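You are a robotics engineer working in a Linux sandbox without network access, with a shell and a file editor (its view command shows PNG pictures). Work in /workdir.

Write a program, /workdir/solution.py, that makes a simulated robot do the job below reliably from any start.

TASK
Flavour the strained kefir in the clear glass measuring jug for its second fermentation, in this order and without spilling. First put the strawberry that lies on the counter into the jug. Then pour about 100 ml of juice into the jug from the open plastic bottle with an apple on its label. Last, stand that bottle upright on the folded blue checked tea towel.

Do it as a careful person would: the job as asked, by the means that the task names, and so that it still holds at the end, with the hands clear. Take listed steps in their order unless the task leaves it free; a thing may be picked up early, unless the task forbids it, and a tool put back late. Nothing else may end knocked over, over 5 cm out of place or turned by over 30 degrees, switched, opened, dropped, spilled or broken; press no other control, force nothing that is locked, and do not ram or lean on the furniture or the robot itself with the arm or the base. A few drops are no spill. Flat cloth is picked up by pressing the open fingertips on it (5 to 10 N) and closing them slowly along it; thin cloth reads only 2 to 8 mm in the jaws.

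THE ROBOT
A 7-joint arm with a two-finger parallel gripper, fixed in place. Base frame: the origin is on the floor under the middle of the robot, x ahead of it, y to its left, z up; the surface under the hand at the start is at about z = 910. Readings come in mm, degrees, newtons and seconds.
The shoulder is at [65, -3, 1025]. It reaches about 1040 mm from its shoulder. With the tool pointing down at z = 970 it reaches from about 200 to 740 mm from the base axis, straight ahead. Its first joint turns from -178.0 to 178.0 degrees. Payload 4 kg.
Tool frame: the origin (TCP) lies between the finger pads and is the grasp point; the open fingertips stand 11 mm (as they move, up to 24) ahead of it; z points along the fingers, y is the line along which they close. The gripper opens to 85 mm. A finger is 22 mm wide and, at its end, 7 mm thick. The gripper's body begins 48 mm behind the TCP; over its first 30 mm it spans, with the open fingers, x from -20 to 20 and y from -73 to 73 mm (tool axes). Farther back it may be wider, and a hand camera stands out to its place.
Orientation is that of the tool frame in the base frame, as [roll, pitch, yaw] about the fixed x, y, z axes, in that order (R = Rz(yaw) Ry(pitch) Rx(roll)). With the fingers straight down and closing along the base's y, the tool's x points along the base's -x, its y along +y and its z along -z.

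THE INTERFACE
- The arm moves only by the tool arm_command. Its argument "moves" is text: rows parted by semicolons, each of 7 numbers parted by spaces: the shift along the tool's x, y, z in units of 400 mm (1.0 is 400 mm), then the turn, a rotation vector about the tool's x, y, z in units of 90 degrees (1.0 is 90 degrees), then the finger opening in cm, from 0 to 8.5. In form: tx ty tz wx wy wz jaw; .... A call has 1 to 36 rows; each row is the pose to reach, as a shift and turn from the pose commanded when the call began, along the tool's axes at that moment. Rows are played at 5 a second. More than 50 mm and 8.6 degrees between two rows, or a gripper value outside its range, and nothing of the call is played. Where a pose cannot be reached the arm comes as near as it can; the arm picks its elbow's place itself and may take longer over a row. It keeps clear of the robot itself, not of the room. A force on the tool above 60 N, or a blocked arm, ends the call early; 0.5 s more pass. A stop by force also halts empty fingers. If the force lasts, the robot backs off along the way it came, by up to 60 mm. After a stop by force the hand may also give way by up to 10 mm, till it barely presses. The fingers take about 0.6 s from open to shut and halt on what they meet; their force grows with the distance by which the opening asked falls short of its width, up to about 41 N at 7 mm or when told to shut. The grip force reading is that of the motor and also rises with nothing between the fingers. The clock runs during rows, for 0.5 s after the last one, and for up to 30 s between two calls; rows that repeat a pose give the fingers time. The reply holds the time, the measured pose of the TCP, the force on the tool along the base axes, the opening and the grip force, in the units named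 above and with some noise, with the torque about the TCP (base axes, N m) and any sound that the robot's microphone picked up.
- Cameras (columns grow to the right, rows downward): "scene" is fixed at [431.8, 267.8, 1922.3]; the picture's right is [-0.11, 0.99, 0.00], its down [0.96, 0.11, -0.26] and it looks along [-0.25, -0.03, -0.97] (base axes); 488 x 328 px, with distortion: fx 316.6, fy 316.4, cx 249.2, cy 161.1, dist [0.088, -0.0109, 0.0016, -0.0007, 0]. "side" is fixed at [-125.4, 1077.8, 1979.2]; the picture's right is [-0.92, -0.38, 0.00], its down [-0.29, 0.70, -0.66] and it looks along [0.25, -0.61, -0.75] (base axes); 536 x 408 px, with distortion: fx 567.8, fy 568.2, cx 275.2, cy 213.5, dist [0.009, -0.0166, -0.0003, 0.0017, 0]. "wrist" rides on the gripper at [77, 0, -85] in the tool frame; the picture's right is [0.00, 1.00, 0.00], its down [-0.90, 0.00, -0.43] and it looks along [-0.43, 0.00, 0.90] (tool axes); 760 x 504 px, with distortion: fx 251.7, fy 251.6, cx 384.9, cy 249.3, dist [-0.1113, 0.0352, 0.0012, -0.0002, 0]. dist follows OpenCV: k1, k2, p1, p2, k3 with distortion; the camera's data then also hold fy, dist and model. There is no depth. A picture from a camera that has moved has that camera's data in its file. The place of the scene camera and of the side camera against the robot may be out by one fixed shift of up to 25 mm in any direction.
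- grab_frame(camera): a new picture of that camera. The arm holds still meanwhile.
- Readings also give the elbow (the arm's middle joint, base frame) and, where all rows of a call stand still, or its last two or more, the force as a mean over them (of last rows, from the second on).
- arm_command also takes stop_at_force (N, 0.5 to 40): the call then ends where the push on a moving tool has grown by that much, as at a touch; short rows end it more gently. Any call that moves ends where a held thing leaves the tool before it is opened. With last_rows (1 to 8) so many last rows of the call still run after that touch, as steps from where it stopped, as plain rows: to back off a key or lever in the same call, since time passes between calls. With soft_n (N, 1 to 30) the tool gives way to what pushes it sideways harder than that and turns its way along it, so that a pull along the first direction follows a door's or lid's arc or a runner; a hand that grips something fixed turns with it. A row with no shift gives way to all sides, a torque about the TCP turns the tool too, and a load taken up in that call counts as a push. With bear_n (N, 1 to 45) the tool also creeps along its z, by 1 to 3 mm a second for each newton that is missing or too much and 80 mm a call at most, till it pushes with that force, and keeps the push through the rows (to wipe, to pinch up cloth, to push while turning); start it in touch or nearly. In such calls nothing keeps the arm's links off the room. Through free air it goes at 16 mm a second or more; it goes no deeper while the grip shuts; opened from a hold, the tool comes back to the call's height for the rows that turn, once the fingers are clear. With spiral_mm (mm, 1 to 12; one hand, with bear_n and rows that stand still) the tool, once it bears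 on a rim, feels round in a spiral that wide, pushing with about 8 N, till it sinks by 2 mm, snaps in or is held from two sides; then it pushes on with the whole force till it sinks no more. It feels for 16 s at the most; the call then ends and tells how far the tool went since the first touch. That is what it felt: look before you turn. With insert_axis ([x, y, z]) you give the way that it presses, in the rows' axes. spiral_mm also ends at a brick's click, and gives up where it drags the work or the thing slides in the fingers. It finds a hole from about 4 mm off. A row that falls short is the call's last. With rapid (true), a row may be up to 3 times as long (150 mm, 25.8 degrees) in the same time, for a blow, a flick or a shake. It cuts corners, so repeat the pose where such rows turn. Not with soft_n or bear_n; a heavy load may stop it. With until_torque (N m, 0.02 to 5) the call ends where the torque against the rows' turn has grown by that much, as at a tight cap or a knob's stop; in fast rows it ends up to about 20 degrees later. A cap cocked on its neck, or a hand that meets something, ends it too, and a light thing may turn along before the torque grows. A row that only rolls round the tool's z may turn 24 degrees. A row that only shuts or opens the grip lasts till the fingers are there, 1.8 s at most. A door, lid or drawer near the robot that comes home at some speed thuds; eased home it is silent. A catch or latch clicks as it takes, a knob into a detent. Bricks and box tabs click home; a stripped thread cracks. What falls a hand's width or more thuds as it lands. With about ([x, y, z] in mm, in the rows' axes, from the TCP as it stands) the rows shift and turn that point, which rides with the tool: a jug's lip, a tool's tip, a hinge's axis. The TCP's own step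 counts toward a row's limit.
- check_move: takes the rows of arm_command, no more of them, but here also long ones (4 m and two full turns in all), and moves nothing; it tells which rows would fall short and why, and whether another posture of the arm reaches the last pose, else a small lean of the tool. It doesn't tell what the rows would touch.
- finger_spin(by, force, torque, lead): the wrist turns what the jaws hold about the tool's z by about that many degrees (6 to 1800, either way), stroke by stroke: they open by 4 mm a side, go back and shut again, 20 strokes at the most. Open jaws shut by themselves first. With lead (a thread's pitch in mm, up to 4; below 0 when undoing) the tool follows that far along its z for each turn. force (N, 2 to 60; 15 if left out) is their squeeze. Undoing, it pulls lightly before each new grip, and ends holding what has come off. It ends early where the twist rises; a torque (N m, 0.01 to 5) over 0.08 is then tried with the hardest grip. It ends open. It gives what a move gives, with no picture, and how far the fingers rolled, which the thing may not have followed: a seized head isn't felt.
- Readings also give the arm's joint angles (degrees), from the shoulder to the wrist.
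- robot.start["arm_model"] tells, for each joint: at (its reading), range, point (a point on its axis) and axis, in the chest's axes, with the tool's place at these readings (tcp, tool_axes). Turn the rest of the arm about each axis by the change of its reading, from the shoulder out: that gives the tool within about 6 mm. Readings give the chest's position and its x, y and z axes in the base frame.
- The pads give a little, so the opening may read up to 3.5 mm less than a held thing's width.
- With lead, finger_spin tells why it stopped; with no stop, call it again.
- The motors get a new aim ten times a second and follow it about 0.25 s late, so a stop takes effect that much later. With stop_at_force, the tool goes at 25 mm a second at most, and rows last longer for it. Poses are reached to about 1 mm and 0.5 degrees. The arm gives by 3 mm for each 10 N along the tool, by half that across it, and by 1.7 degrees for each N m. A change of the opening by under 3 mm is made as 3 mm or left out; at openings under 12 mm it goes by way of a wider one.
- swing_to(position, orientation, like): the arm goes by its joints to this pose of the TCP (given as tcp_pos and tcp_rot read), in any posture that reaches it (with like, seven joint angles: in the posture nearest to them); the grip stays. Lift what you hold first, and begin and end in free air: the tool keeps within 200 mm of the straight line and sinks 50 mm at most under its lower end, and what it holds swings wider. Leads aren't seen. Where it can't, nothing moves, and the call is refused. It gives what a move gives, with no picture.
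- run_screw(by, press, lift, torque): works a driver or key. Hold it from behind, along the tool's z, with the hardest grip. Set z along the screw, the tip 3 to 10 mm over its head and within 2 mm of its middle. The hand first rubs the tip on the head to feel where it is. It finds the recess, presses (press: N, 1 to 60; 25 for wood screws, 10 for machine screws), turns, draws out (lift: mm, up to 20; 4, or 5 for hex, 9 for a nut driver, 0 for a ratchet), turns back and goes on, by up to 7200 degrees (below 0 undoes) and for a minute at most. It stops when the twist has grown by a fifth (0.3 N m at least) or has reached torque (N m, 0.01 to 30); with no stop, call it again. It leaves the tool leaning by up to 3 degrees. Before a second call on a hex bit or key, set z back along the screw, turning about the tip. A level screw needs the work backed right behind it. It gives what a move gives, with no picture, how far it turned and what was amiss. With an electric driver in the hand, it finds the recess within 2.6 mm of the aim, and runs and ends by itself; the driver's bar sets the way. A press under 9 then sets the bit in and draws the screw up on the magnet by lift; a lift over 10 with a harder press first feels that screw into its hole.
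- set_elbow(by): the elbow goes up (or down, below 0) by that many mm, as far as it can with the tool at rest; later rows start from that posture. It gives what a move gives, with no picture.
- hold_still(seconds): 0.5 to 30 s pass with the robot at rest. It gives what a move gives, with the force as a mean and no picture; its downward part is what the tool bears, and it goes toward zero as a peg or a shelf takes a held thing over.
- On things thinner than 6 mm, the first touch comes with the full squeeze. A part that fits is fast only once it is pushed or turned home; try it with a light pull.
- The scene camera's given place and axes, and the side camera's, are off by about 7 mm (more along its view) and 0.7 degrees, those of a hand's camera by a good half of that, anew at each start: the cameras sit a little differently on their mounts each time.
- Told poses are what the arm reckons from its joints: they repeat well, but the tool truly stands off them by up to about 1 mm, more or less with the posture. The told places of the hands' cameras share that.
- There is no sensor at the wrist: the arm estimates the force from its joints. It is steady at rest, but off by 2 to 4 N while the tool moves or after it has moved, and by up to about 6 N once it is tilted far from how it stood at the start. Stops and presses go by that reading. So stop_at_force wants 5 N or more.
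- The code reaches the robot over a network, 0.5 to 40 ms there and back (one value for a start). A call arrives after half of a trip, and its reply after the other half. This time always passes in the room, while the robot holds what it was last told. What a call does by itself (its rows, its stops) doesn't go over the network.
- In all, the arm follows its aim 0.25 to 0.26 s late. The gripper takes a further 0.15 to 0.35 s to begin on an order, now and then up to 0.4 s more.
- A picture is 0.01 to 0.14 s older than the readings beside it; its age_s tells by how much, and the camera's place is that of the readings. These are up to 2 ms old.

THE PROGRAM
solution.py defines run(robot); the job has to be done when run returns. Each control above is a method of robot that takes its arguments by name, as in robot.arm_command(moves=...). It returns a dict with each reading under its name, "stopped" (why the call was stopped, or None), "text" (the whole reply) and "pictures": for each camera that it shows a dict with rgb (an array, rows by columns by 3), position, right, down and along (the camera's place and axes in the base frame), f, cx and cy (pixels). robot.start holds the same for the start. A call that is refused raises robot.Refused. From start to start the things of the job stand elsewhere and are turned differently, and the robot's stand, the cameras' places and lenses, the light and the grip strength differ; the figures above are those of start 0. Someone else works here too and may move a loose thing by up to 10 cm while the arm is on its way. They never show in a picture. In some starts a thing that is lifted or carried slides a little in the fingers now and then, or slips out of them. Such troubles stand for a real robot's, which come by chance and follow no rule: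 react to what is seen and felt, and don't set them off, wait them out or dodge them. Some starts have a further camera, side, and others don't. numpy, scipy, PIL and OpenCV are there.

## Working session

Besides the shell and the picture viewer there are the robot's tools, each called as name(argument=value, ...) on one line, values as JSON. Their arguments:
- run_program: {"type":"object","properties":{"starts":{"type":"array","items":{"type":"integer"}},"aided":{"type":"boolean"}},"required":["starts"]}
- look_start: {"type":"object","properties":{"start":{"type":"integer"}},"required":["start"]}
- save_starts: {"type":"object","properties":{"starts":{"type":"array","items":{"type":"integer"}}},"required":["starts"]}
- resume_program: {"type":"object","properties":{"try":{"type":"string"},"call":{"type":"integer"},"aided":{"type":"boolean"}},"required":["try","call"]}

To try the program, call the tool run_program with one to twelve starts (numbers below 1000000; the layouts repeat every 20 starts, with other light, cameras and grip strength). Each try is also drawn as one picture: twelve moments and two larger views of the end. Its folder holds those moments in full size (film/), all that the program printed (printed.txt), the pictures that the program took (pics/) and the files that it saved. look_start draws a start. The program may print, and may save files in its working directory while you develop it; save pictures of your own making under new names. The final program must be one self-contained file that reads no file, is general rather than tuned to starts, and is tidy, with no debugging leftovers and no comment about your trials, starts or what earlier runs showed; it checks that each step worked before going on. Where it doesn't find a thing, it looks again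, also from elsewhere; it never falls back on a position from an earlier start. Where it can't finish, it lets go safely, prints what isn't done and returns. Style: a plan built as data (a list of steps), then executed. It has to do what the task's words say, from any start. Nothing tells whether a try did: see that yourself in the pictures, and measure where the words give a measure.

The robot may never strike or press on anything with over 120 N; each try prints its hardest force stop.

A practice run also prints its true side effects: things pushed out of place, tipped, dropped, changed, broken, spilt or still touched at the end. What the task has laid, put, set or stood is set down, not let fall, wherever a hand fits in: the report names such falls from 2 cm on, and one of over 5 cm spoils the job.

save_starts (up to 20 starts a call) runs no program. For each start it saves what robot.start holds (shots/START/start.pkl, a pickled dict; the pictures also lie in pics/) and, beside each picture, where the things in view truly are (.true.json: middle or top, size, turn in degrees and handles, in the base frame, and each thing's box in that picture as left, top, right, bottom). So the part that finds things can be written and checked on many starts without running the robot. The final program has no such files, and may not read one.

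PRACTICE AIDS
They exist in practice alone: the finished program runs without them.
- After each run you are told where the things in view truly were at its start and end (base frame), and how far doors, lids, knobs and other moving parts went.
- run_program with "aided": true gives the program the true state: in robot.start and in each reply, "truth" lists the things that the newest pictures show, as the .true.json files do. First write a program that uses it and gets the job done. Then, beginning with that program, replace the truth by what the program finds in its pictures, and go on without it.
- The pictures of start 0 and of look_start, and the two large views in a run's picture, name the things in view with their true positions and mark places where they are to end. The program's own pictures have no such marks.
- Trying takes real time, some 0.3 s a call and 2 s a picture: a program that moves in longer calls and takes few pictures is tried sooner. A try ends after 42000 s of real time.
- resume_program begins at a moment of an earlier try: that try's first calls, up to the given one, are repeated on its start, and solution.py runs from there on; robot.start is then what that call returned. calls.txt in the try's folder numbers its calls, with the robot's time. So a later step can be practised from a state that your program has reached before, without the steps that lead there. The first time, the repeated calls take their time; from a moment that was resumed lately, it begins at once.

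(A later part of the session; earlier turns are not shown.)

```bash
cd /workdir; cat src/10* src/20* src/30* src/35*
```

```text
"""Flavour the kefir: strawberry into the jug, 100 ml of juice after it, bottle onto the tea towel.

Lengths are in mm, angles in degrees, forces in N and volumes in ml. Places are in the base frame.
"""
import contextlib
import copy
import itertools
from collections import Counter, namedtuple

import cv2
import numpy as np
from scipy.optimize import least_squares
from scipy.spatial.transform import Rotation

UP = np.array([0.0, 0.0, 1.0])
NOMINAL_COUNTER = 910.0
JUICE_WANTED, JUICE_SLACK = 100.0, 15.0
ML_PER_NEWTON = 1000 / 9.81 / 1.04
BOTTLE_ML_PER_MM, JUG_ML_PER_MM = 5.0, 6.9

BERRY_MIDDLE = 15.0
JUG_HEIGHT, JUG_RADIUS = 96.0, 62.0
KEFIR_HEIGHT, KEFIR_RADIUS = 45.0, 45.7
BOTTLE_HEIGHT, BOTTLE_HALF, BOTTLE_CORNER, MOUTH_RADIUS = 233.0, 37.0, 18.0, 14.0
LABEL_TOP = 133.5
RING_HEIGHT, RING_RADIUS = 217.0, 20.0
TOWEL_HEIGHT, TOWEL_SIDE = 17.0, 154.0

# Outlines for keeping clear: upright cylinders, each as (radius, height).
JUG_OUTLINE = ((92.0, JUG_HEIGHT), (112.0, 85.0))
BOTTLE_OUTLINE = ((45.0, 160.0), (34.0, 190.0), (23.0, BOTTLE_HEIGHT))
MAST = (-59.0, 174.0, 35.0, 1600.0)

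GRIP_HEIGHT, CARRY_HEIGHT = 88.0, 125.0
OPEN, BERRY_OPENING, BOTTLE_GRIP = 85.0, 56.0, 60.0
BERRY_GRIP = 2.2


class Setback(Exception):
    """A step did not work, and may be tried again."""


# ---------------------------------------------------------------- geometry

def unit(v):
    v = np.asarray(v, float)
    return v / np.linalg.norm(v, axis=-1, keepdims=True)


def heading(angle):
    return np.array([np.cos(np.radians(angle)), np.sin(np.radians(angle)), 0.0])


def bearing(v):
    return float(np.degrees(np.arctan2(v[1], v[0])))


def wrap(angle):
    return (angle + 180.0) % 360.0 - 180.0


def shortfall(value, wanted):
    return np.maximum(0.0, wanted - value)


def apart(a, b):
    """The level distance between two places."""
    return float(np.hypot(a[0] - b[0], a[1] - b[1]))


def pose(position=(0, 0, 0), rotation=None):
    matrix = np.eye(4)
    matrix[:3, 3] = position
    if rotation is not None:
        matrix[:3, :3] = rotation
    return matrix


def turn(axis, angle):
    """A pose that turns about the x, y or z axis."""
    return pose(rotation=cv2.Rodrigues(np.eye(3)["xyz".index(axis)] * np.radians(angle))[0])


def shifted(start, by):
    return pose(by) @ start


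def carry(frame, points):
    return np.asarray(points, float) @ frame[:3, :3].T + frame[:3, 3]


def aimed(position, azimuth, dip):
    """The tool pointing along an azimuth and dipped below the horizon, its camera on the upper side."""
    level = pose(rotation=[[0, 0, 1], [0, -1, 0], [1, 0, 0]])
    return pose(position) @ turn("z", azimuth) @ turn("y", dip) @ level


def between(start, end, step=40.0, angle=7.0):
    """Poses along the straight way from one pose to another, without the first."""
    spin = cv2.Rodrigues(start[:3, :3].T @ end[:3, :3])[0].ravel()
    way = end[:3, 3] - start[:3, 3]
    count = int(max(1, np.ceil(np.linalg.norm(way) / step), np.ceil(np.degrees(np.linalg.norm(spin)) / angle)))
    return [pose(start[:3, 3] + way * share, start[:3, :3] @ cv2.Rodrigues(spin * share)[0])
            for share in np.arange(1, count + 1) / count]


def through(start, waypoints, step=40.0, angle=7.0):
    ends = [start, *waypoints]
    return [p for a, b in zip(ends, ends[1:]) for p in between(a, b, step, angle)]


def rounded_square(half, corner, count=48):
    """Points round a square with rounded corners, and the outward normals there."""
    side, arc = 2 * (half - corner), np.pi * corner / 2
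    quarter, along = np.divmod((np.arange(count) + 0.5) / count * 4 * (side + arc), side + arc)
    bend = np.maximum(along - side, 0) / corner
    normal = np.exp(1j * bend)
    point = (half - corner) * (1 - 1j) + 1j * np.minimum(along, side) + corner * normal
    point, normal = point * 1j ** quarter, normal * 1j ** quarter
    return (np.column_stack([point.real, point.imag, np.zeros(count)]),
            np.column_stack([normal.real, normal.imag, np.zeros(count)]))


def circle(radius, count=48):
    return radius * np.array([heading(a) for a in np.arange(count) * 360 / count])


def hand_balls(jaw):
    """The hand as balls (x, y, z, radius) in the tool frame."""
    tip = np.interp(jaw, [0, 35, 68, 85], [24, 20, 15, 11])
    knuckle = np.interp(jaw, [0, 35, 85], [35, 50, 73])
    balls = [(0, 0, -70, 24), (-42, 0, -104, 24), (80, 0, -103, 22)]
    balls += [(0, 0, z, 41) for z in range(-130, -290, -30)]
    for s in (-1, 1):
        balls += [(x, s * (jaw / 2 + 5), z, 8) for x in (-5, 5) for z in np.linspace(tip - 8, -24, 4)]
        balls += [(x, s * (knuckle - 10), tip - 52, 13) for x in (-8, 8)]
        balls += [(x, s * 55, z, 14) for x in (-8, 8) for z in (tip - 75, tip - 97)]
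        balls += [(0, s * (jaw / 4 + 12), -48, 20), (0, s * 26, -82, 22), (58, s * 26, -156, 26)]
    return np.array(balls, float)


def bottle_half(height):
    """Half the bottle's width at a height."""
    return np.interp(height, [150, 205], [BOTTLE_HALF, RING_RADIUS])


def bottle_balls():
    """The bottle's skin as small balls in its own frame: origin under its middle, z up."""
    points = np.vstack([rounded_square(bottle_half(z), BOTTLE_CORNER, 16)[0] + z * UP
                        for z in np.linspace(0, BOTTLE_HEIGHT, 20)])
    return np.column_stack([points, np.ones(len(points))])


def bottle_core():
    """The bottle as a row of large balls in its own frame."""
    return np.array([(0, 0, z, bottle_half(z) + 3) for z in range(30, 230, 20)])


def moved_balls(frame, balls):
    balls = np.asarray(balls, float)
    return np.column_stack([carry(frame, balls[:, :3]), balls[:, 3]])


def lowest(frame, balls):
    """The height of the lowest point of balls that ride in a frame."""
    return float((carry(frame, balls[:, :3])[:, 2] - balls[:, 3]).min())


def gap_to(balls, cylinders):
    """The least gap between balls and upright cylinders (x, y, radius, top)."""
    least = np.inf
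    for x, y, radius, top in cylinders:
        out, over = np.hypot(balls[:, 0] - x, balls[:, 1] - y) - radius, balls[:, 2] - top
        gap = np.hypot(np.maximum(out, 0), np.maximum(over, 0)) + np.minimum(np.maximum(out, over), 0)
        least = min(least, (gap - balls[:, 3]).min())
    return least


# ---------------------------------------------------------------- the arm

class Kinematics:
    """The arm's joints, from the model that the robot gives at the start."""

    def __init__(self, start):
        model = start["arm_model"]
        chest = pose(start["chest position"], np.transpose(start["chest axes"]))
        self.rest = np.array(model["at"], float)
        self.low, self.high = np.array(model["range"], float).T
        self.points = carry(chest, model["point"])
        self.axes = unit(np.array(model["axis"]) @ chest[:3, :3].T)
        self.tool = chest @ pose(model["tcp"], Rotation.from_matrix(np.transpose(model["tool_axes"])).as_matrix())
        self.base = self.points[0] * [1, 1, 0]

    def forward(self, joints):
        """The tool's pose, and each joint's place and axis."""
        rotation, shift, points, axes = np.eye(3), np.zeros(3), [], []
        for point, axis, angle in zip(self.points, self.axes, np.radians(joints - self.rest)):
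            points.append(rotation @ point + shift)
            axes.append(rotation @ axis)
            rotation = rotation @ cv2.Rodrigues(axis * angle)[0]
            shift = points[-1] - rotation @ point
        return pose(shift, rotation) @ self.tool, np.array(points), np.array(axes)

    def inverse(self, goal, joints):
        """Joint angles near the given ones that reach a pose, whatever their limits, or None."""
        joints, ease = np.array(joints, float), np.array([1, 1, 0.3, 1, 1, 1, 1])
        for _ in range(30):
            tool, points, axes = self.forward(joints)
            spin = cv2.Rodrigues(goal[:3, :3] @ tool[:3, :3].T)[0].ravel()
            error = np.concatenate([goal[:3, 3] - tool[:3, 3], 300 * spin])
            size = np.linalg.norm(error)
            if size < 0.5:
                return joints
            jacobian = np.vstack([np.cross(axes, tool[:3, 3] - points).T, 300 * axes.T]) * ease
            change = jacobian.T @ np.linalg.solve(jacobian @ jacobian.T + 100 * np.eye(6), error * min(1, 200 / size))
            joints += np.degrees(change * ease)
        return None

    def margin(self, joints):
        """How far the joints stay from their limits, and the elbow from being straight."""
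        joints = np.atleast_2d(joints)
        return float(min((joints - self.low).min(), (self.high - joints).min(), (joints[:, 3].min() - 12) / 2))

    def posture(self, goal, wrist_up=False):
        """Joint angles for a pose with the elbow up and the wrist bent down or up, or None."""
        wrist = goal[:3, 3] - 310 * goal[:3, 2] - self.base
        seed = np.array([bearing(wrist), 25, 0, 100 if wrist_up else 75, 0, 0, 0], float)
        forearm = self.forward(seed)[0]
        first, bend, last = Rotation.from_matrix(forearm[:3, :3].T @ goal[:3, :3]).as_euler("ZYZ", degrees=True)
        seed[4:] = (180 - first, bend, 180 - last)
        joints = self.inverse(goal, seed)
        if joints is None:
            return None
        if (joints[5] < 0) != wrist_up:
            joints[4:] = (joints[4] + 180, -joints[5], joints[6] + 180)
        return self.inverse(goal, wrap(joints))

    def follow(self, poses, joints):
        """The joint angles along a row of poses, or None where one is out of reach."""
        track = []
        for goal in poses:
            joints = self.inverse(goal, joints)
            if joints is None or self.margin(joints) < 0:
                return None
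            track.append(joints)
        return np.array(track)

    def balls(self, joints, in_hand):
        """The arm from the elbow on, with the balls that ride on the tool."""
        tool, points, _ = self.forward(joints)
        forearm = np.linspace(points[3], points[5], 7)
        return np.vstack([np.column_stack([forearm, np.full(7, 54.0)]), moved_balls(tool, in_hand)])


class Arm:
    """Moves the robot and keeps its newest readings."""

    def __init__(self, robot):
        self.robot = robot
        self.model = Kinematics(robot.start)
        self.reading = robot.start
        self.aim = self.measured()
        self.jaw = OPEN

    def measured(self):
        rotation = Rotation.from_euler("xyz", self.reading["tcp_rot"], degrees=True)
        return pose(self.reading["tcp_pos"], rotation.as_matrix())

    @property
    def joints(self):
        return np.array(self.reading["joint angles"], float)

    def rows(self, poses, jaws):
        lines = []
        for goal, jaw in zip(poses, jaws):
            step = np.linalg.inv(self.aim) @ goal
            spin = Rotation.from_matrix(step[:3, :3]).as_rotvec(degrees=True)
            lines.append(" ".join(f"{v:.5f}" for v in (*step[:3, 3] / 400, *spin / 90, jaw / 10)))
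        return "; ".join(lines)

    def play(self, poses, **options):
        """Goes through the poses. Returns whether the last one was reached."""
        for first in range(0, len(poses), 36):
            part = poses[first:first + 36]
            self.reading = self.robot.arm_command(moves=self.rows(part, [self.jaw] * len(part)), **options)
            if self.reading["stopped"] or "out of reach" in self.reading["text"]:
                self.aim = self.measured()
                return False
            self.aim = part[-1]
        return True

    def move(self, *waypoints, step=40.0, angle=7.0, **options):
        """Goes straight from waypoint to waypoint. Returns whether the last one was reached."""
        return self.play(through(self.aim, waypoints, step, angle), **options)

    def must_move(self, *waypoints, **options):
        if not self.move(*waypoints, **options):
            raise Setback(f"the arm did not get through ({self.reading['stopped'] or 'out of reach'})")

    def set_jaw(self, *openings):
        self.reading = self.robot.arm_command(moves=self.rows([self.aim] * len(openings), openings))
        self.jaw = openings[-1]

    def wait(self, seconds):
        self.reading = self.robot.hold_still(seconds=seconds)

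    def swing(self, joints):
        """Goes to the joint angles in stretches so short that the way is the straight one in joint space.

        Returns False where the robot finds no way.
        """
        stops = np.linspace(self.joints, joints, 1 + int(np.ceil(np.abs(joints - self.joints).max() / 50)))
        for before, like in zip(stops, stops[1:]):
            goal = self.model.forward(like)[0]
            angles = Rotation.from_matrix(goal[:3, :3]).as_euler("xyz", degrees=True)
            try:
                self.reading = self.robot.swing_to(position=goal[:3, 3].tolist(), orientation=angles.tolist(),
                                                   like=like.tolist())
            except self.robot.Refused:
                poses = through(self.aim, [self.model.forward(q)[0] for q in np.linspace(before, like, 13)[1:]])
                if before[5] * like[5] < 100 or not self.reaches(poses):
                    return False
                self.must_move(*poses)
            if self.reading["stopped"]:
                self.aim = self.measured()
                raise Setback(f"the arm was stopped ({self.reading['stopped']})")
            self.aim = goal
        return True

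    def reaches(self, poses):
        rows = self.rows(poses[:36], [self.jaw] * 36)
        return len(poses) <= 36 and "fall short" not in self.robot.check_move(moves=rows)["text"]

    def gap(self, track, in_hand, cylinders):
        """The least gap to the cylinders along a row of joint angles."""
        return min(gap_to(self.model.balls(joints, in_hand), cylinders) for joints in track)

    def routes(self, goal, cylinders, wanted=35.0):
        """Ways in joint space to the goal that keep clear: direct, or leaning back from the shoulder."""
        start, in_hand = self.joints, hand_balls(self.jaw)
        wanted = min(wanted, self.gap([start, goal], in_hand, cylinders) - 6)
        lean = np.eye(7)[1]
        for first, last in sorted(itertools.product((0, 12, 25, 40), repeat=2), key=sum):
            stops = [start, start - first * lean, goal - last * lean, goal]
            track = [joints for a, b in zip(stops, stops[1:])
                     for joints in np.linspace(a, b, 2 + int(np.abs(a - b).max() / 3))]
            if self.gap(track, in_hand, cylinders) >= wanted:
                yield [b for a, b in zip(stops, stops[1:]) if np.abs(a - b).max() > 0.2]

    def travel(self, goal, cylinders):
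        """Takes the hand through free air to the goal's joint angles."""
        for _ in range(3):
            before = self.joints
            for route in self.routes(goal, cylinders):
                if all(self.swing(joints) for joints in route):
                    return
                if np.abs(self.joints - before).max() > 1:
                    break
        raise Setback("no free way for the arm")


# ---------------------------------------------------------------- pictures

class Rig:
    """What the survey tells of the set-up: the camera's seat on the hand, the counter's height and its hue."""

    def __init__(self):
        self.mount, self.counter, self.hue = np.eye(4), NOMINAL_COUNTER, np.zeros(2)


class View:
    """One picture of the hand's camera. Balls (in the base frame) mark what hides part of it."""

    def __init__(self, picture, rig, balls):
        self.rig = rig
        axes = Rotation.from_matrix(np.transpose([picture["right"], picture["down"], picture["along"]]))
        self.told = pose(picture["position"], axes.as_matrix())
        self.lens = np.array([[picture["f"], 0, picture["cx"]], [0, picture.get("fy", picture["f"]), picture["cy"]],
                              [0, 0, 1.0]])
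        self.distortion = np.array(picture.get("dist", np.zeros(5)), float)
        logs = np.log(cv2.GaussianBlur(np.asarray(picture["rgb"], np.float32), (0, 0), 0.6) + 6)
        self.light, self.ratios = logs.mean(axis=2), logs[..., :2] - logs[..., 1:]
        self.free = self.clear_of(balls)

    @property
    def frame(self):
        return self.told @ self.rig.mount

    @property
    def place(self):
        return self.frame[:3, 3]

    @property
    def red(self):
        """Red over green, as against the counter."""
        return self.ratios[..., 0] - float(self.rig.hue[0])

    @property
    def yellow(self):
        """Green over blue, as against the counter."""
        return self.ratios[..., 1] - float(self.rig.hue[1])

    @property
    def warm(self):
        """Red over blue, as against the counter."""
        return self.red + self.yellow

    def clear_of(self, balls):
        """Which pixels look past the balls."""
        height, width = self.light.shape
        pixels = np.stack(np.meshgrid(np.arange(2, width, 4), np.arange(2, height, 4)), -1)
        offsets = balls[:, :3] - self.place
        sine = (balls[:, 3] + 3) / np.linalg.norm(offsets, axis=1)
        ahead = (sine < 1) & (offsets @ self.frame[:3, 2] > 20)
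        cosine = self.rays(pixels) @ unit(offsets[ahead]).T
        free = (cosine < np.sqrt(1 - sine[ahead] ** 2)).all(axis=1).reshape(pixels.shape[:2])
        return cv2.resize(free.astype(np.uint8), (width, height), interpolation=cv2.INTER_NEAREST)

    def without(self, balls):
        """This view with what lies behind the balls left out."""
        view = copy.copy(self)
        view.free = self.free & self.clear_of(balls)
        return view

    def project(self, points):
        local = carry(np.linalg.inv(self.frame), points)
        depth = np.maximum(local[..., 2], 1e-3)
        x, y = np.clip(local[..., 0] / depth, -2.5, 2.5), np.clip(local[..., 1] / depth, -2.5, 2.5)
        k1, k2, p1, p2, k3 = self.distortion
        r2 = x * x + y * y
        bend = np.maximum(1 + r2 * (k1 + r2 * (k2 + r2 * k3)), 0.6)
        u = x * bend + 2 * p1 * x * y + p2 * (r2 + 2 * x * x)
        v = y * bend + p1 * (r2 + 2 * y * y) + 2 * p2 * x * y
        return np.stack([u, v], -1) * self.lens.diagonal()[:2] + self.lens[:2, 2]

    def straightened(self, pixels):
        """The pixels' rays in the camera's own axes."""
        flat = cv2.undistortPointsIter(np.asarray(pixels, float).reshape(-1, 1, 2), self.lens, self.distortion,
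                                       None, None, (cv2.TERM_CRITERIA_COUNT, 20, 0)).reshape(-1, 2)
        return unit(np.column_stack([flat, np.ones(len(flat))]))

    def rays(self, pixels):
        return self.straightened(pixels) @ self.frame[:3, :3].T

    def sample(self, image, points):
        """An image's values at the points (rows by columns by 3), and which of them are in sight."""
        pixels = self.project(points).astype(np.float32)
        seen = cv2.remap(self.free, pixels, None, cv2.INTER_NEAREST) > 0
        return cv2.remap(image, pixels, None, cv2.INTER_LINEAR, borderMode=cv2.BORDER_REPLICATE), seen


class Patch:
    """A square of the counter as a grid: columns along x, rows along y."""

    def __init__(self, middle, half, step, counter):
        steps = np.arange(-half, half + step / 2, step)
        x, y = np.meshgrid(middle[0] + steps, middle[1] + steps)
        self.points, self.step = np.stack([x, y, np.full_like(x, counter)], -1), step
        self.wanted = np.ones(x.shape, bool)

    def at(self, row, column):
        return self.points[0, 0] + self.step * np.array([column, row, 0])

    def within(self, middle, radius):
        return np.linalg.norm(self.points[..., :2] - middle[:2], axis=2) < radius

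    def lifted(self, view, image, height):
        """An image as it would lie at a height over the patch, and where that is in sight."""
        return view.sample(image, self.points + height * UP)

    def band(self, inner, outer):
        """A ring-shaped kernel that sums to one, and the direction of each of its cells from the middle."""
        steps = np.arange(-np.ceil(outer / self.step), np.ceil(outer / self.step) + 1) * self.step
        offsets = steps[None, :] + 1j * steps[:, None]
        radius = np.abs(offsets)
        weights = np.clip(np.minimum(radius - inner if inner else np.inf, outer - radius) / self.step + 0.5, 0, 1)
        return weights / weights.sum(), np.angle(offsets)

    @staticmethod
    def spread(image, kernel):
        return cv2.filter2D(image.astype(np.float32), -1, kernel, borderType=cv2.BORDER_CONSTANT)

    def mean(self, values, seen, inner, outer):
        """The mean of what is seen in a ring round each point. It fades where little of the ring is seen."""
        kernel = self.band(inner, outer)[0]
        return self.spread(values * seen, kernel) / np.maximum(self.spread(seen, kernel), 0.6)

    def roundness(self, view, height, inner, outer, order):
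        """How well the edges at a height follow a ring round each point: bright outside (order 1) or any (order 2)."""
        light, seen = self.lifted(view, view.light, height)
        slope = cv2.Sobel(light, -1, 1, 0) + 1j * cv2.Sobel(light, -1, 0, 1)
        seen = cv2.erode(seen.astype(np.uint8), np.ones((3, 3)))
        edges = seen * (slope / np.hypot(np.abs(slope), 0.25 * self.step)) ** order
        kernel, angle = self.band(inner, outer)
        total = (self.spread(edges.real, kernel * np.cos(order * angle))
                 + self.spread(edges.imag, kernel * np.sin(order * angle)))
        return total / np.sqrt(np.maximum(self.spread(seen, kernel), 0.4))

    def peak(self, scores):
        """The place of the best score, and that score."""
        place, score = summit(scores)
        return self.at(*place), score


def summit(image):
    """The row and column of an image's highest point, finer than its pixels, and its height."""
    peak = np.unravel_index(np.argmax(image), image.shape)
    place = np.array(peak, float)
    for axis, line in enumerate((image[:, peak[1]], image[peak[0]])):
        if 0 < peak[axis] < len(line) - 1:
            before, top, after = line[peak[axis] - 1:peak[axis] + 2]
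            place[axis] += (after - before) / (2 * (2 * top - before - after) + 1e-9)
    return place, float(image[peak])


def ramp(values, low, high):
    return np.clip((values - low) / (high - low), 0, 1)


def matches(first, second, counter):
    """Pixels of two views that show the same spots of the counter's speckle."""
    patch = Patch((first.place + second.place) / 2, 560, 2.0, counter)
    maps, both = [], True
    for view in (first, second):
        light, seen = patch.lifted(view, view.light, 0)
        maps.append(light - cv2.GaussianBlur(light, (0, 0), 5))
        both = both & seen & patch.within(view.place, 1.5 * (view.place[2] - counter))
    half, slack = 16, 14
    both = cv2.erode(both.astype(np.uint8), np.ones((2 * half + 9, 2 * half + 9)))
    here, there = [], []
    for row, column in itertools.product(range(half + slack, len(both) - half - slack, 24), repeat=2):
        if not both[row, column]:
            continue
        spot, area = (image[row - size:row + size + 1, column - size:column + size + 1]
                      for image, size in zip(maps, (half, half + slack)))
        place, likeness = summit(cv2.matchTemplate(area, spot, cv2.TM_CCOEFF_NORMED))
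        if likeness > 0.65 and np.abs(place - slack).max() < slack - 1:
            here.append(patch.at(row, column))
            there.append(patch.at(*(place - slack + (row, column))))
    return first.project(np.reshape(here, (-1, 3))), second.project(np.reshape(there, (-1, 3)))


def calibrate(rig, views):
    """Sets the rig so that the views agree on the counter."""
    pairs, hues = [], []
    for first, second in itertools.combinations(views, 2):
        here, there = matches(first, second, rig.counter)
        if len(here) > 4:
            pairs.append((first.told, first.straightened(here), second.told, second.straightened(there)))
            hues.append(cv2.remap(cv2.blur(first.ratios, (9, 9)), here[None].astype(np.float32), None, 0)[0])
    if not pairs:
        raise Setback("the counter is not in view")

    def unpack(x):
        return pose(x[:3], Rotation.from_rotvec(x[3:6], degrees=True).as_matrix()), NOMINAL_COUNTER + x[6]

    def on_counter(frame, rays, height):
        rays = rays @ frame[:3, :3].T
        return frame[:2, 3] + rays[:, :2] * ((height - frame[2, 3]) / rays[:, 2:])

    def misfit(x):
        mount, height = unpack(x)
        gaps = [on_counter(first @ mount, here, height) - on_counter(second @ mount, there, height)
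                for first, here, second, there in pairs]
        return np.concatenate([*(gap.ravel() for gap in gaps), np.tile(x / [4, 4, 4, 0.5, 0.5, 0.5, 1], 12)])

    rough = least_squares(misfit, np.zeros(7), loss="soft_l1").x
    rig.mount, rig.counter = unpack(least_squares(misfit, rough, loss="cauchy").x)
    rig.hue = np.median(np.vstack(hues), axis=0)
```

```bash
cd /workdir; cat src/40* src/45* src/50*
```

```text
# ---------------------------------------------------------------- finding the things

Thing = namedtuple("Thing", "place yaw")


def pooled(views, patch, scores):
    """The views' scores over a patch as one: a view counts where it sees the counter steeply."""
    total, weight = 0.0, 0.0
    for view in views:
        steep = ramp(unit(view.place - patch.points)[..., 2], 0.35, 0.85)
        share = steep * patch.spread(patch.lifted(view, view.light, KEFIR_HEIGHT)[1], patch.band(0, 30)[0])
        if share.max() > 0.05:
            total, weight = total + share * scores(view, patch), weight + share
    return np.where(patch.wanted, total / np.maximum(weight, 0.25 if len(views) == 1 else 1.3), 0.0)


def blob_at(mask, patch, place):
    """The points of the mask's connected part that lies nearest to a place."""
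    labels = cv2.connectedComponents(mask.astype(np.uint8))[1]
    distance = np.where(mask, np.linalg.norm(patch.points - place, axis=2), np.inf)
    return mask & (labels == labels.flat[np.argmin(distance)])


def berry_scores(view, patch):
    """A red spot of a strawberry's size with nothing red round it."""
    red, seen = patch.lifted(view, ramp(view.red, 0.45, 0.9), BERRY_MIDDLE)
    return patch.mean(red, seen, 0, 14) - 2 * patch.mean(red, seen, 29, 38)


def find_berry(views, patch):
    """The middle of the red outline, and the direction from there to the green leaves."""
    place, score = patch.peak(pooled(views, patch, berry_scores))
    if score < 0.25:
        return None
    close = Patch(place, 45, 0.5, place[2])
    view = max(views, key=lambda view: berry_scores(view, close)[90, 90] * unit(view.place - place)[2] ** 2)
    red, seen = close.lifted(view, view.red, BERRY_MIDDLE)
    body = blob_at(seen & (red > 0.55), close, place)
    if body.sum() * close.step ** 2 < 250:
        return None
    outline = cv2.convexHull(close.points[body][:, :2].astype(np.float32))
    moments = cv2.moments(outline)
    place = np.array([moments["m10"] / moments["m00"], moments["m01"] / moments["m00"], place[2]])
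    green = close.lifted(view, ramp(view.yellow - view.red, 0.3, 0.7) * (view.red < -0.15), BERRY_MIDDLE)[0]
    green = green * seen * close.within(place, 30)
    leaves = np.tensordot(green, close.points, 2) / max(green.sum(), 1)
    return Thing(place, bearing(leaves - close.points[body].mean(axis=0)) if green.sum() > 8 else None)


def towel_scores(view, patch):
    """A blue area of the towel's size with nothing blue round it."""
    blue, seen = patch.lifted(view, ramp(-view.warm, 0.75, 1.05), TOWEL_HEIGHT)
    return patch.mean(blue, seen, 0, 90) - patch.mean(blue, seen, 120, 140)


def find_towel(views, patch):
    """The square of the towel's size that covers most of the blue and none of the counter."""
    place, score = patch.peak(pooled(views, patch, towel_scores))
    if score < 0.2:
        return None
    close = Patch(place, 180, 2.0, place[2])

    def cloth(view, area):
        cool, seen = area.lifted(view, ramp(-view.warm, 0.2, 0.7), TOWEL_HEIGHT - 3)
        return seen * (cool - 0.5)

    evidence, fits = pooled(views, close, cloth), []
    for yaw in range(0, 90, 3):
        square = np.zeros((121, 121), np.float32)
        cv2.fillConvexPoly(square, np.round(cv2.boxPoints(((60, 60), (TOWEL_SIDE / 2,) * 2, yaw))).astype(int), 1)
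        fits.append((*close.peak(close.spread(evidence, square / square.sum())), yaw))
    place, score, yaw = max(fits, key=lambda fit: fit[1])
    return Thing(place, yaw) if score > 0.15 else None


def jug_scores(view, patch, rise=0.0):
    """The dark disc of the kefir, with the rings of the glass rim above it."""
    level, radius = KEFIR_HEIGHT + rise, KEFIR_RADIUS + rise / 7
    light, seen = patch.lifted(view, view.light - np.median(view.light[view.free > 0]), level)
    darker = patch.mean(light, seen, radius + 3, radius + 12) - patch.mean(light, seen, radius - 16, radius - 2)
    disc = patch.roundness(view, level, radius - 2, radius + 2, 1)
    rim = patch.roundness(view, JUG_HEIGHT - 4, JUG_RADIUS - 10, JUG_RADIUS, 2)
    grey = patch.mean(*patch.lifted(view, label_colour(view), level), 0, radius)
    return (np.minimum(disc, 2.5 * rim) + 1.5 * np.minimum(rim, disc) + 0.5 * np.clip(darker, 0, 0.35)
            - shortfall(0.3 - grey, 0))


def find_jug(views, patch, rise=0.0):
    place, score = patch.peak(pooled(views, patch, lambda view, area: jug_scores(view, area, rise)))
    return Thing(place, None) if score > 0.62 else None


def bottle_scores(view, patch):
    """The yellow ring at the neck, with the white label under it."""
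    yellow, seen = patch.lifted(view, ring_colour(view), RING_HEIGHT)
    ring = patch.mean(yellow, seen, RING_RADIUS - 3, RING_RADIUS + 1) - np.maximum(
        patch.mean(yellow, seen, 0, RING_RADIUS - 9), patch.mean(yellow, seen, RING_RADIUS + 5, RING_RADIUS + 11))
    white, seen = patch.lifted(view, label_colour(view), LABEL_TOP - 10)
    label = patch.mean(white, seen, BOTTLE_HALF - 1, BOTTLE_HALF + 5) - patch.mean(white, seen, 0, 20)
    return ring + 0.3 * label


def ring_colour(view):
    return ramp(view.yellow - np.abs(view.red), -0.1, 0.7)


def label_colour(view):
    return ramp(-view.warm, 0.1, 0.45)


class BottleFit:
    """Rates poses of the bottle by how well its ring and the top edge of its label match a view."""

    def __init__(self, view):
        self.view, self.ring, self.label = view, ring_colour(view), label_colour(view)

    def contrast(self, image, poses, points, offsets):
        """For each pose, the image's mean at the points less its mean at the points shifted by the offsets."""
        spots = np.einsum("nij,mj->nmi", poses[:, :3, :3], np.vstack([points, *(points + o for o in offsets)]))
        values, seen = self.view.sample(image, spots + poses[:, None, :3, 3])
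        values, seen = (a.reshape(len(poses), -1, len(points)) for a in (values, seen))
        return ((values[:, 0] - values[:, 1:].mean(axis=1)) * seen.all(axis=1)).mean(axis=1)

    def label_scores(self, poses, slack):
        edge, outward = rounded_square(BOTTLE_HALF - 1, BOTTLE_CORNER)
        return (self.contrast(self.label, poses, edge + (LABEL_TOP - slack) * UP, [2 * slack * UP])
                + self.contrast(self.label, poses, edge - slack * outward + (LABEL_TOP - 8) * UP, [2 * slack * outward]))

    def rim_scores(self, poses, slack):
        edge = rounded_square(BOTTLE_HALF - 1, BOTTLE_CORNER, 96)[0]
        return self.contrast(self.label, poses, edge + (LABEL_TOP - slack) * UP, [2 * slack * UP])

    def scores(self, poses, slack):
        ring = circle(RING_RADIUS - 0.5, 32)
        flanks = [(3 + slack) * UP, -(3 + slack) * UP, ring * (slack + 1) / RING_RADIUS]
        return self.contrast(self.ring, poses, ring + RING_HEIGHT * UP, flanks) + self.label_scores(poses, slack)


def best_fit(rate, posed, spans, stiffness):
    """The parameters of the best rated pose, sought in ever finer grids within their spans, and its rating.

    Each parameter costs its stiffness for each unit that it is off zero.
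    """
    middle, spans = np.zeros(len(spans)), np.array(spans, float)
    for count, slack in ((11, 4.0), (7, 2.5), (5, 1.5), (5, 1.0)):
        trials = middle + spans * np.array(list(itertools.product(np.linspace(-1, 1, count), repeat=len(spans))))
        scores = rate(np.array([posed(*trial) for trial in trials]), slack) - np.abs(trials) @ stiffness
        middle, spans = trials[np.argmax(scores)], spans * 2.4 / (count - 1)
    return middle, float(rate(posed(*middle)[None], 2.5)[0])


def track_bottle(view, near, swivel):
    """The bottle where it stands close to a known place and turned by no more than the swivel, or None."""
    (x, y, yaw), score = best_fit(
        BottleFit(view).scores, lambda x, y, yaw: pose(near.place + (x, y, 0)) @ turn("z", near.yaw + yaw),
        (14, 14, swivel), (0, 0, 0))
    return Thing(near.place + (x, y, 0), near.yaw + yaw) if score > 0.3 else None


def find_bottle(views, patch):
    place, score = patch.peak(pooled(views, patch, bottle_scores))
    if score < 0.1:
        return None
    aslant = sorted(views, key=lambda view: abs(unit(view.place - place - LABEL_TOP * UP)[2] - 0.8))
    return next(filter(None, (track_bottle(view, Thing(place, 0.0), 45) for view in aslant)), None)


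FINDERS = {"bottle": find_bottle, "jug": find_jug, "towel": find_towel, "strawberry": find_berry}



# ---------------------------------------------------------------- the bottle in the hand

def wall_steps(view, image, bottle, heights, span):
    """By how much an image's values rise across each height of the bottle's far wall, as seen from inside."""
    def mean_at(offsets):
        levels = (heights[:, None] + offsets)[..., None, None]
        across = np.column_stack([np.ones(21), np.linspace(-0.5, 0.5, 21), np.zeros(21)])
        points = ((bottle_half(levels) - 1) * across + levels * UP).reshape(-1, 21, 3)
        return np.median(view.sample(image, carry(bottle, points))[0], axis=1).reshape(len(heights), -1).mean(axis=1)

    offsets = np.linspace(0.2, span, 6)
    return mean_at(offsets) - mean_at(-offsets)


def first_step(view, image, bottle, low, high, span, least):
    """The lowest height of the far wall where an image's values step up by so much, or None."""
    heights = np.arange(low, high, 0.25)
    steps = wall_steps(view, image, bottle, heights, span) if len(heights) else np.zeros(0)
    if not (steps > least).any():
        return None
    first = np.argmax(steps > least)
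    return heights[first + np.argmax(steps[first:first + int(6 * span)])]


class Hold:
    """How the bottle sits in the fingers, by its label's top edge. The first view shows it standing at a known pose."""

    def __init__(self, view, tool, bottle):
        self.pose = np.linalg.inv(tool) @ bottle

    def follow(self, view, tool):
        """Corrects the pose as the bottle has slid and swivelled between the pads."""
        def slid(ahead, down, pitch):
            return self.pose @ pose((ahead, 0, LABEL_TOP - down)) @ turn("y", pitch) @ pose(-LABEL_TOP * UP)

        found, score = best_fit(BottleFit(view).rim_scores, lambda *slide: tool @ slid(*slide),
                                (20, 35, 6), (0.003, 0.001, 0.01))
        self.score = score
        if score > 0.25 and found[1] > -4:
            self.pose = slid(*found)

    def is_firm(self):
        """Whether the pads still lie on the flat faces, near the bottle's middle of mass."""
        ahead, _, height = np.linalg.inv(self.pose)[:3, 3]
        return abs(ahead) < 24 and height < GRIP_HEIGHT + 25

    def level(self, view, tool):
        """The height of the juice in the upright bottle, or None. Where the label's top shows, it serves as the mark."""
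        bottle = tool @ self.pose
        juice = first_step(view, view.light - view.warm, bottle, 45, 190, 3.0, 0.45)
        if juice is None:
            return None
        label = first_step(view, view.warm, bottle, max(juice + 1.5, LABEL_TOP - 8), LABEL_TOP + 8, 1.2, 0.06)
        return float(bottle[2, :3] @ (BOTTLE_HALF - 1, 0, juice + LABEL_TOP - (label or LABEL_TOP)))


# ---------------------------------------------------------------- measuring the juice

def onset_tilt(level):
    """The tilt at which juice begins to run from the bottle. An unknown level counts as a high one."""
    return float(np.interp(level or 165, [40, 110, 150, 200], [94, 82, 74, 45]))


def safe_tilt(onset):
    """A tilt at which the bottle can be moved about without spilling."""
    return min(45.0, onset - 25)


class Gauge:
    """Adds up the juice that leaves the bottle, from the weight it loses while the arm stands still.

    Each move shifts the force reading, so the flow across a move is taken from the flows before and after it.
    """

    def __init__(self, wanted):
        self.wanted, self.stretches = wanted, [[]]

    def moved(self):
        self.stretches.append([])

    def add(self, clock, force):
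        """Takes a reading. One that jumps sideways has shifted, as after a move."""
        stretch = self.stretches[-1]
        if stretch and apart(force, stretch[-1][2:]) > 0.09:
            self.moved()
        self.stretches[-1].append(np.array([clock, force[2] * ML_PER_NEWTON, *force[:2]]))

    @staticmethod
    def slope(samples):
        return max(0.0, np.polyfit([s[0] for s in samples], [s[1] for s in samples], 1)[0])

    @property
    def volume(self):
        total, before = 0.0, None
        for stretch in (s for s in self.stretches if len(s) > 1):
            flow = self.slope(stretch[:3])
            if before:
                total += (stretch[0][0] - before[-1][0]) * (0.5 * self.slope(before[-3:]) + 0.5 * flow)
            total += stretch[-1][1] - stretch[0][1]
            before = stretch
            if total < 5 and flow < 1.5:
                total = 0.0
        return total

    @property
    def flow(self):
        return next((self.slope(stretch[-3:]) for stretch in self.stretches[::-1] if len(stretch) > 1), 0.0)

    def final(self):
        """The volume with what still runs out while the bottle is tilted back."""
        return self.volume + 0.8 * self.flow

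    def enough(self):
        return len(self.stretches[-1]) > 1 and self.final() + 0.5 * self.flow >= self.wanted

    def sluggish(self):
        return len(self.stretches[-1]) > 2 and self.flow < min(4.0, 1.0 + (self.wanted - self.volume) / 12)

    def next_step(self):
        """By how many degrees to tilt on."""
        return 2.0 if self.wanted - self.volume > 55 else 1.0
```

```bash
cd /workdir; cat src/55*
```

```text
# ---------------------------------------------------------------- choosing the moves

Option = namedtuple("Option", "cost joints poses")
Stance = namedtuple("Stance", "azimuth side")

CAMERA = pose((77, 0, -85)) @ turn("y", -25.5) @ turn("z", 90)


def looking_at(target, distance, azimuth, dip):
    """The tool's pose that shows the target a little above the picture's middle, clear of the fingers."""
    sight = turn("z", azimuth) @ turn("y", dip) @ [1, 0, 0, 0]
    facing = aimed((0, 0, 0), azimuth, dip - 17)
    return shifted(facing, target - distance * sight[:3] - (facing @ CAMERA)[:3, 3])


def side_ways(azimuth):
    """Ways from a side grip back and up to free air, as shifts, each with its cost."""
    for back, rise in ((95, 20), (65, 85), (30, 135)):
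        way = rise * UP - back * heading(azimuth)
        yield rise / 20, [way / 2, way, way + max(20, 110 - rise) * UP]


def cheapest(options, purpose):
    """The key and the value of the cheapest of the options that exist."""
    options = [(key, option) for key, option in options.items() if option]
    if not options:
        raise Setback(f"there is no way to {purpose}")
    return min(options, key=lambda item: item[1].cost)


class Scene:
    """What is known of the things, and the moves that suit it."""

    def __init__(self, arm):
        self.arm, self.model = arm, arm.model
        self.rig = Rig()
        self.things = {}
        self.hold = None

    def outward(self, place):
        return bearing(place - self.model.base)

    def in_hand(self):
        """The hand, and the bottle if it is held, as balls in the tool frame."""
        balls = hand_balls(self.arm.jaw)
        return balls if self.hold is None else np.vstack([balls, moved_balls(self.hold.pose, bottle_balls())])

    def obstacles(self, *but, floor=0.0):
        """The robot's mast, the counter and the tall things on it as cylinders, but for those named."""
        cylinders = [MAST] if "counter" in but else [MAST, (0, 0, 5000, self.rig.counter + floor)]
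        for name, outline in (("jug", JUG_OUTLINE), ("bottle", BOTTLE_OUTLINE)):
            if name in self.things and name not in but:
                x, y, z = self.things[name].place
                cylinders += [(x, y, radius, z + height) for radius, height in outline]
        return cylinders

    def option(self, poses, cost, cylinders, wrist_up=False, joints=None, room=25.0):
        """Rates a row of tool poses by the joints' margins and the gaps to the obstacles, or gives None."""
        in_hand = self.in_hand()
        if min(gap_to(moved_balls(p, in_hand), cylinders) for p in poses) < 2:
            return None
        first = self.model.posture(poses[0], wrist_up) if joints is None else joints
        track = None if first is None else self.model.follow(poses, first)
        if track is None:
            return None
        gap, margin = self.arm.gap(track, in_hand, cylinders), self.model.margin(track)
        if gap < 2 or margin < 3:
            return None
        effort = np.abs(track[0] - self.arm.joints).max() / 30
        return Option(cost + effort + 2 * shortfall(gap, room) + 2 * shortfall(margin, 18), track[0], poses)

    def viewpoint(self, name, target, distance, dip, aside):
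        """A pose near the wanted one from which nothing tall hides a thing."""
        cylinders, screens, options = self.obstacles(), self.obstacles(name, "jug", "counter"), {}
        for off, flatter, further in itertools.product((0, -25, 25, -50, 50, -80, 80), (0, 15), (0, 60, 120)):
            tool = looking_at(target, distance + further, self.outward(target) + aside + off, dip - flatter)
            sight = np.column_stack([np.linspace((tool @ CAMERA)[:3, 3], target, 15), np.zeros(15)])
            cost = abs(off) / 3 + flatter + further / 5 + shortfall(gap_to(sight, screens), 25)
            options[off, flatter, further] = self.option([tool], cost, cylinders, room=60)
        return cheapest(options, f"look at the {name}")[1]

    # ---- with the strawberry

    def berry_grasp(self):
        """From a hover down onto the strawberry, the fingers across its widest part where there is room."""
        berry = self.things["strawberry"]
        middle, yaw = berry.place + BERRY_MIDDLE * UP, berry.yaw or 0.0
        cylinders, balls, options = self.obstacles("counter"), self.in_hand(), {}
        for twist, lean, roll in itertools.product((0, -20, 20, -45, 45, 90), (0, 12, -12, 24, -24, 36), (0, -8, 8)):
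            for flip in (0, 180):
                grasp = aimed(middle, yaw + twist + flip, 90 - lean) @ turn("x", roll) @ pose((0, 0, -12))
                grasp = shifted(grasp, shortfall(lowest(grasp, balls), self.rig.counter + 4) * UP)
                near = grasp @ pose((0, 0, -50))
                cost = 0.6 * min(abs(twist), 45) + 0.4 * abs(lean) + abs(roll)
                options[twist, flip, lean, roll] = self.option([shifted(near, 50 * UP), near, grasp], cost, cylinders)
        return cheapest(options, "reach the strawberry")[1]

    def berry_release(self):
        """From a hover down into the jug, as deep as the knuckles allow."""
        rim, cylinders, options = self.things["jug"].place + JUG_HEIGHT * UP, self.obstacles("jug"), {}
        for yaw, lean in itertools.product(range(0, 360, 20), (0, 8, 16, 24, -8, -16)):
            release = aimed(rim, yaw, 90 - lean) @ pose((0, 0, 27))
            options[yaw, lean] = self.option([shifted(release, z * UP) for z in (115, 60, 0)], abs(lean), cylinders)
        return cheapest(options, "reach into the jug")[1]

    # ---- with the bottle

    def bottle_grasp(self):
        """From behind or above to the bottle's side, the fingers on two flat faces and the palm clear of it."""
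        bottle, cylinders, options = self.things["bottle"], self.obstacles("bottle"), {}
        for azimuth, pitch in itertools.product(bottle.yaw + 90 * np.arange(4), (10, 18, 26)):
            grasp = aimed(bottle.place + GRIP_HEIGHT * UP + 0.6 * (8 - pitch) * heading(azimuth), azimuth, pitch)
            for cost, way in side_ways(azimuth):
                poses = [*(shifted(grasp, shift) for shift in way[::-1]), grasp]
                option = self.option([*poses, shifted(grasp, CARRY_HEIGHT * UP)], cost + (pitch - 10) / 2, cylinders,
                                     wrist_up=True)
                options[azimuth, pitch, cost] = option and option._replace(poses=poses)
        return cheapest(options, "reach the bottle")[1]

    def tool_for(self, bottle):
        return bottle @ np.linalg.inv(self.hold.pose)

    def standing(self, place, azimuth):
        """The tool's pose that has the bottle upright with its foot at a place."""
        return self.tool_for(pose(place) @ turn("z", azimuth))

    def carrying(self, place, azimuth):
        """The tool's pose that has the bottle upright over a place, high enough to pass the jug."""
        return self.standing((place[0], place[1], self.rig.counter + CARRY_HEIGHT), azimuth)

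    def way_to(self, goal):
        """Tool poses that right the bottle, carry it round the robot and end in the goal."""
        ends = []
        for tool in (self.arm.aim, goal):
            foot = tool @ self.hold.pose
            middle = carry(foot, GRIP_HEIGHT * UP)
            azimuth = self.outward(middle)
            ends.append((apart(middle, self.model.base), azimuth, wrap(bearing(foot[:3, 0]) - azimuth)))
        return [*(self.carrying(self.model.base + radius * heading(azimuth), azimuth + aside)
                  for radius, azimuth, aside in np.linspace(*ends, 7)), goal]

    def carry_option(self, poses, cost, cylinders):
        """Rates carrying the bottle to the first of the poses and on through the others."""
        return self.option([*self.way_to(poses[0]), *poses[1:]], cost, cylinders, joints=self.arm.joints, room=12)

    def peeking(self, target, stance, tilt, wider=0.0):
        """The bottle tipped just short of a target, so that the camera sees past it, and high enough to pass the jug."""
        tool = self.tool_for(turn("z", stance.azimuth) @ turn("y", 12) @ turn("x", -stance.side * tilt))
        camera = tool @ CAMERA
        sight = camera[:3, :3] @ unit([-0.85 * stance.side, -wider, 1])
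        height = camera[2, 3] - lowest(tool, self.in_hand()) + self.rig.counter + JUG_HEIGHT + 22
        return shifted(tool, target + (height - target[2]) / sight[2] * sight - camera[:3, 3])

    def pouring(self, stance, tilt):
        """The bottle tilted with its lip over the jug, as low as jug and counter allow."""
        jug, (azimuth, side) = self.things["jug"].place, stance
        lip = pose(jug - heading(azimuth + 90 * side) * (15 + 2 * shortfall(tilt, 55)))
        tool = self.tool_for(lip @ turn("z", azimuth) @ turn("x", -side * tilt)
                             @ pose((0, -side * MOUTH_RADIUS, -BOTTLE_HEIGHT)))
        x, y, z, size = moved_balls(tool, self.in_hand()).T
        lift, reach = self.rig.counter + 58 + size - z, size + 10
        for radius, height in JUG_OUTLINE:
            outside = np.maximum(np.hypot(x - jug[0], y - jug[1]) - radius, 0)
            above = np.where(outside < reach, np.sqrt(np.maximum(reach ** 2 - outside ** 2, 0)), 3 * (reach - outside))
            lift = np.maximum(lift, jug[2] + height + above - z)
        return shifted(tool, lift.max() * UP)

    def pouring_stance(self, onset):
        """The hand's azimuth and the side to tip to, for juice that begins to run at a tilt."""
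        jug, cylinders, options = self.things["jug"].place, self.obstacles(), {}
        for aside, side in itertools.product((-75, -60, -45, -30, -15, 15, 30, 45, 60, 75), (-1, 1)):
            stance = Stance(self.outward(jug) + aside, side)
            poses = [self.peeking(jug + KEFIR_HEIGHT * UP, stance, safe_tilt(onset)),
                     *(self.pouring(stance, tilt) for tilt in np.linspace(safe_tilt(onset), onset + 12, 5))]
            options[stance] = self.carry_option(poses, abs(aside) / 15, cylinders)
        return cheapest(options, "pour")[0]

    def peeking_stance(self, target, azimuth, tilt, wider):
        """A stance near an azimuth from which to peek at a target."""
        stances = [Stance(azimuth + off, side) for off in (0, -20, 20, -40, 40, -70, 70) for side in (-1, 1)]
        return cheapest({stance: self.carry_option([self.peeking(target, stance, tilt, wider)],
                                                   abs(stance.azimuth - azimuth) / 4, self.obstacles())
                         for stance in stances}, "look past the bottle")[0]

    def setting_down(self, place):
        """The hand's azimuth for standing the bottle at a place, and the way out from there."""
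        cylinders, options, ways = self.obstacles(floor=-20), {}, {}
        for aside in (-100, -85, -70, -55, -40, -25, 0, 25, 40, 55, 70, 85, 100):
            azimuth = self.outward(place) + aside
            down = self.standing(place, azimuth)
            for cost, way in side_ways(azimuth):
                poses = [self.carrying(place, azimuth), down, *(shifted(down, shift) for shift in way)]
                options[azimuth, cost], ways[azimuth, cost] = self.carry_option(poses, cost + abs(aside) / 15, cylinders), way
        key = cheapest(options, "set the bottle down")[0]
        return key[0], ways[key]
```

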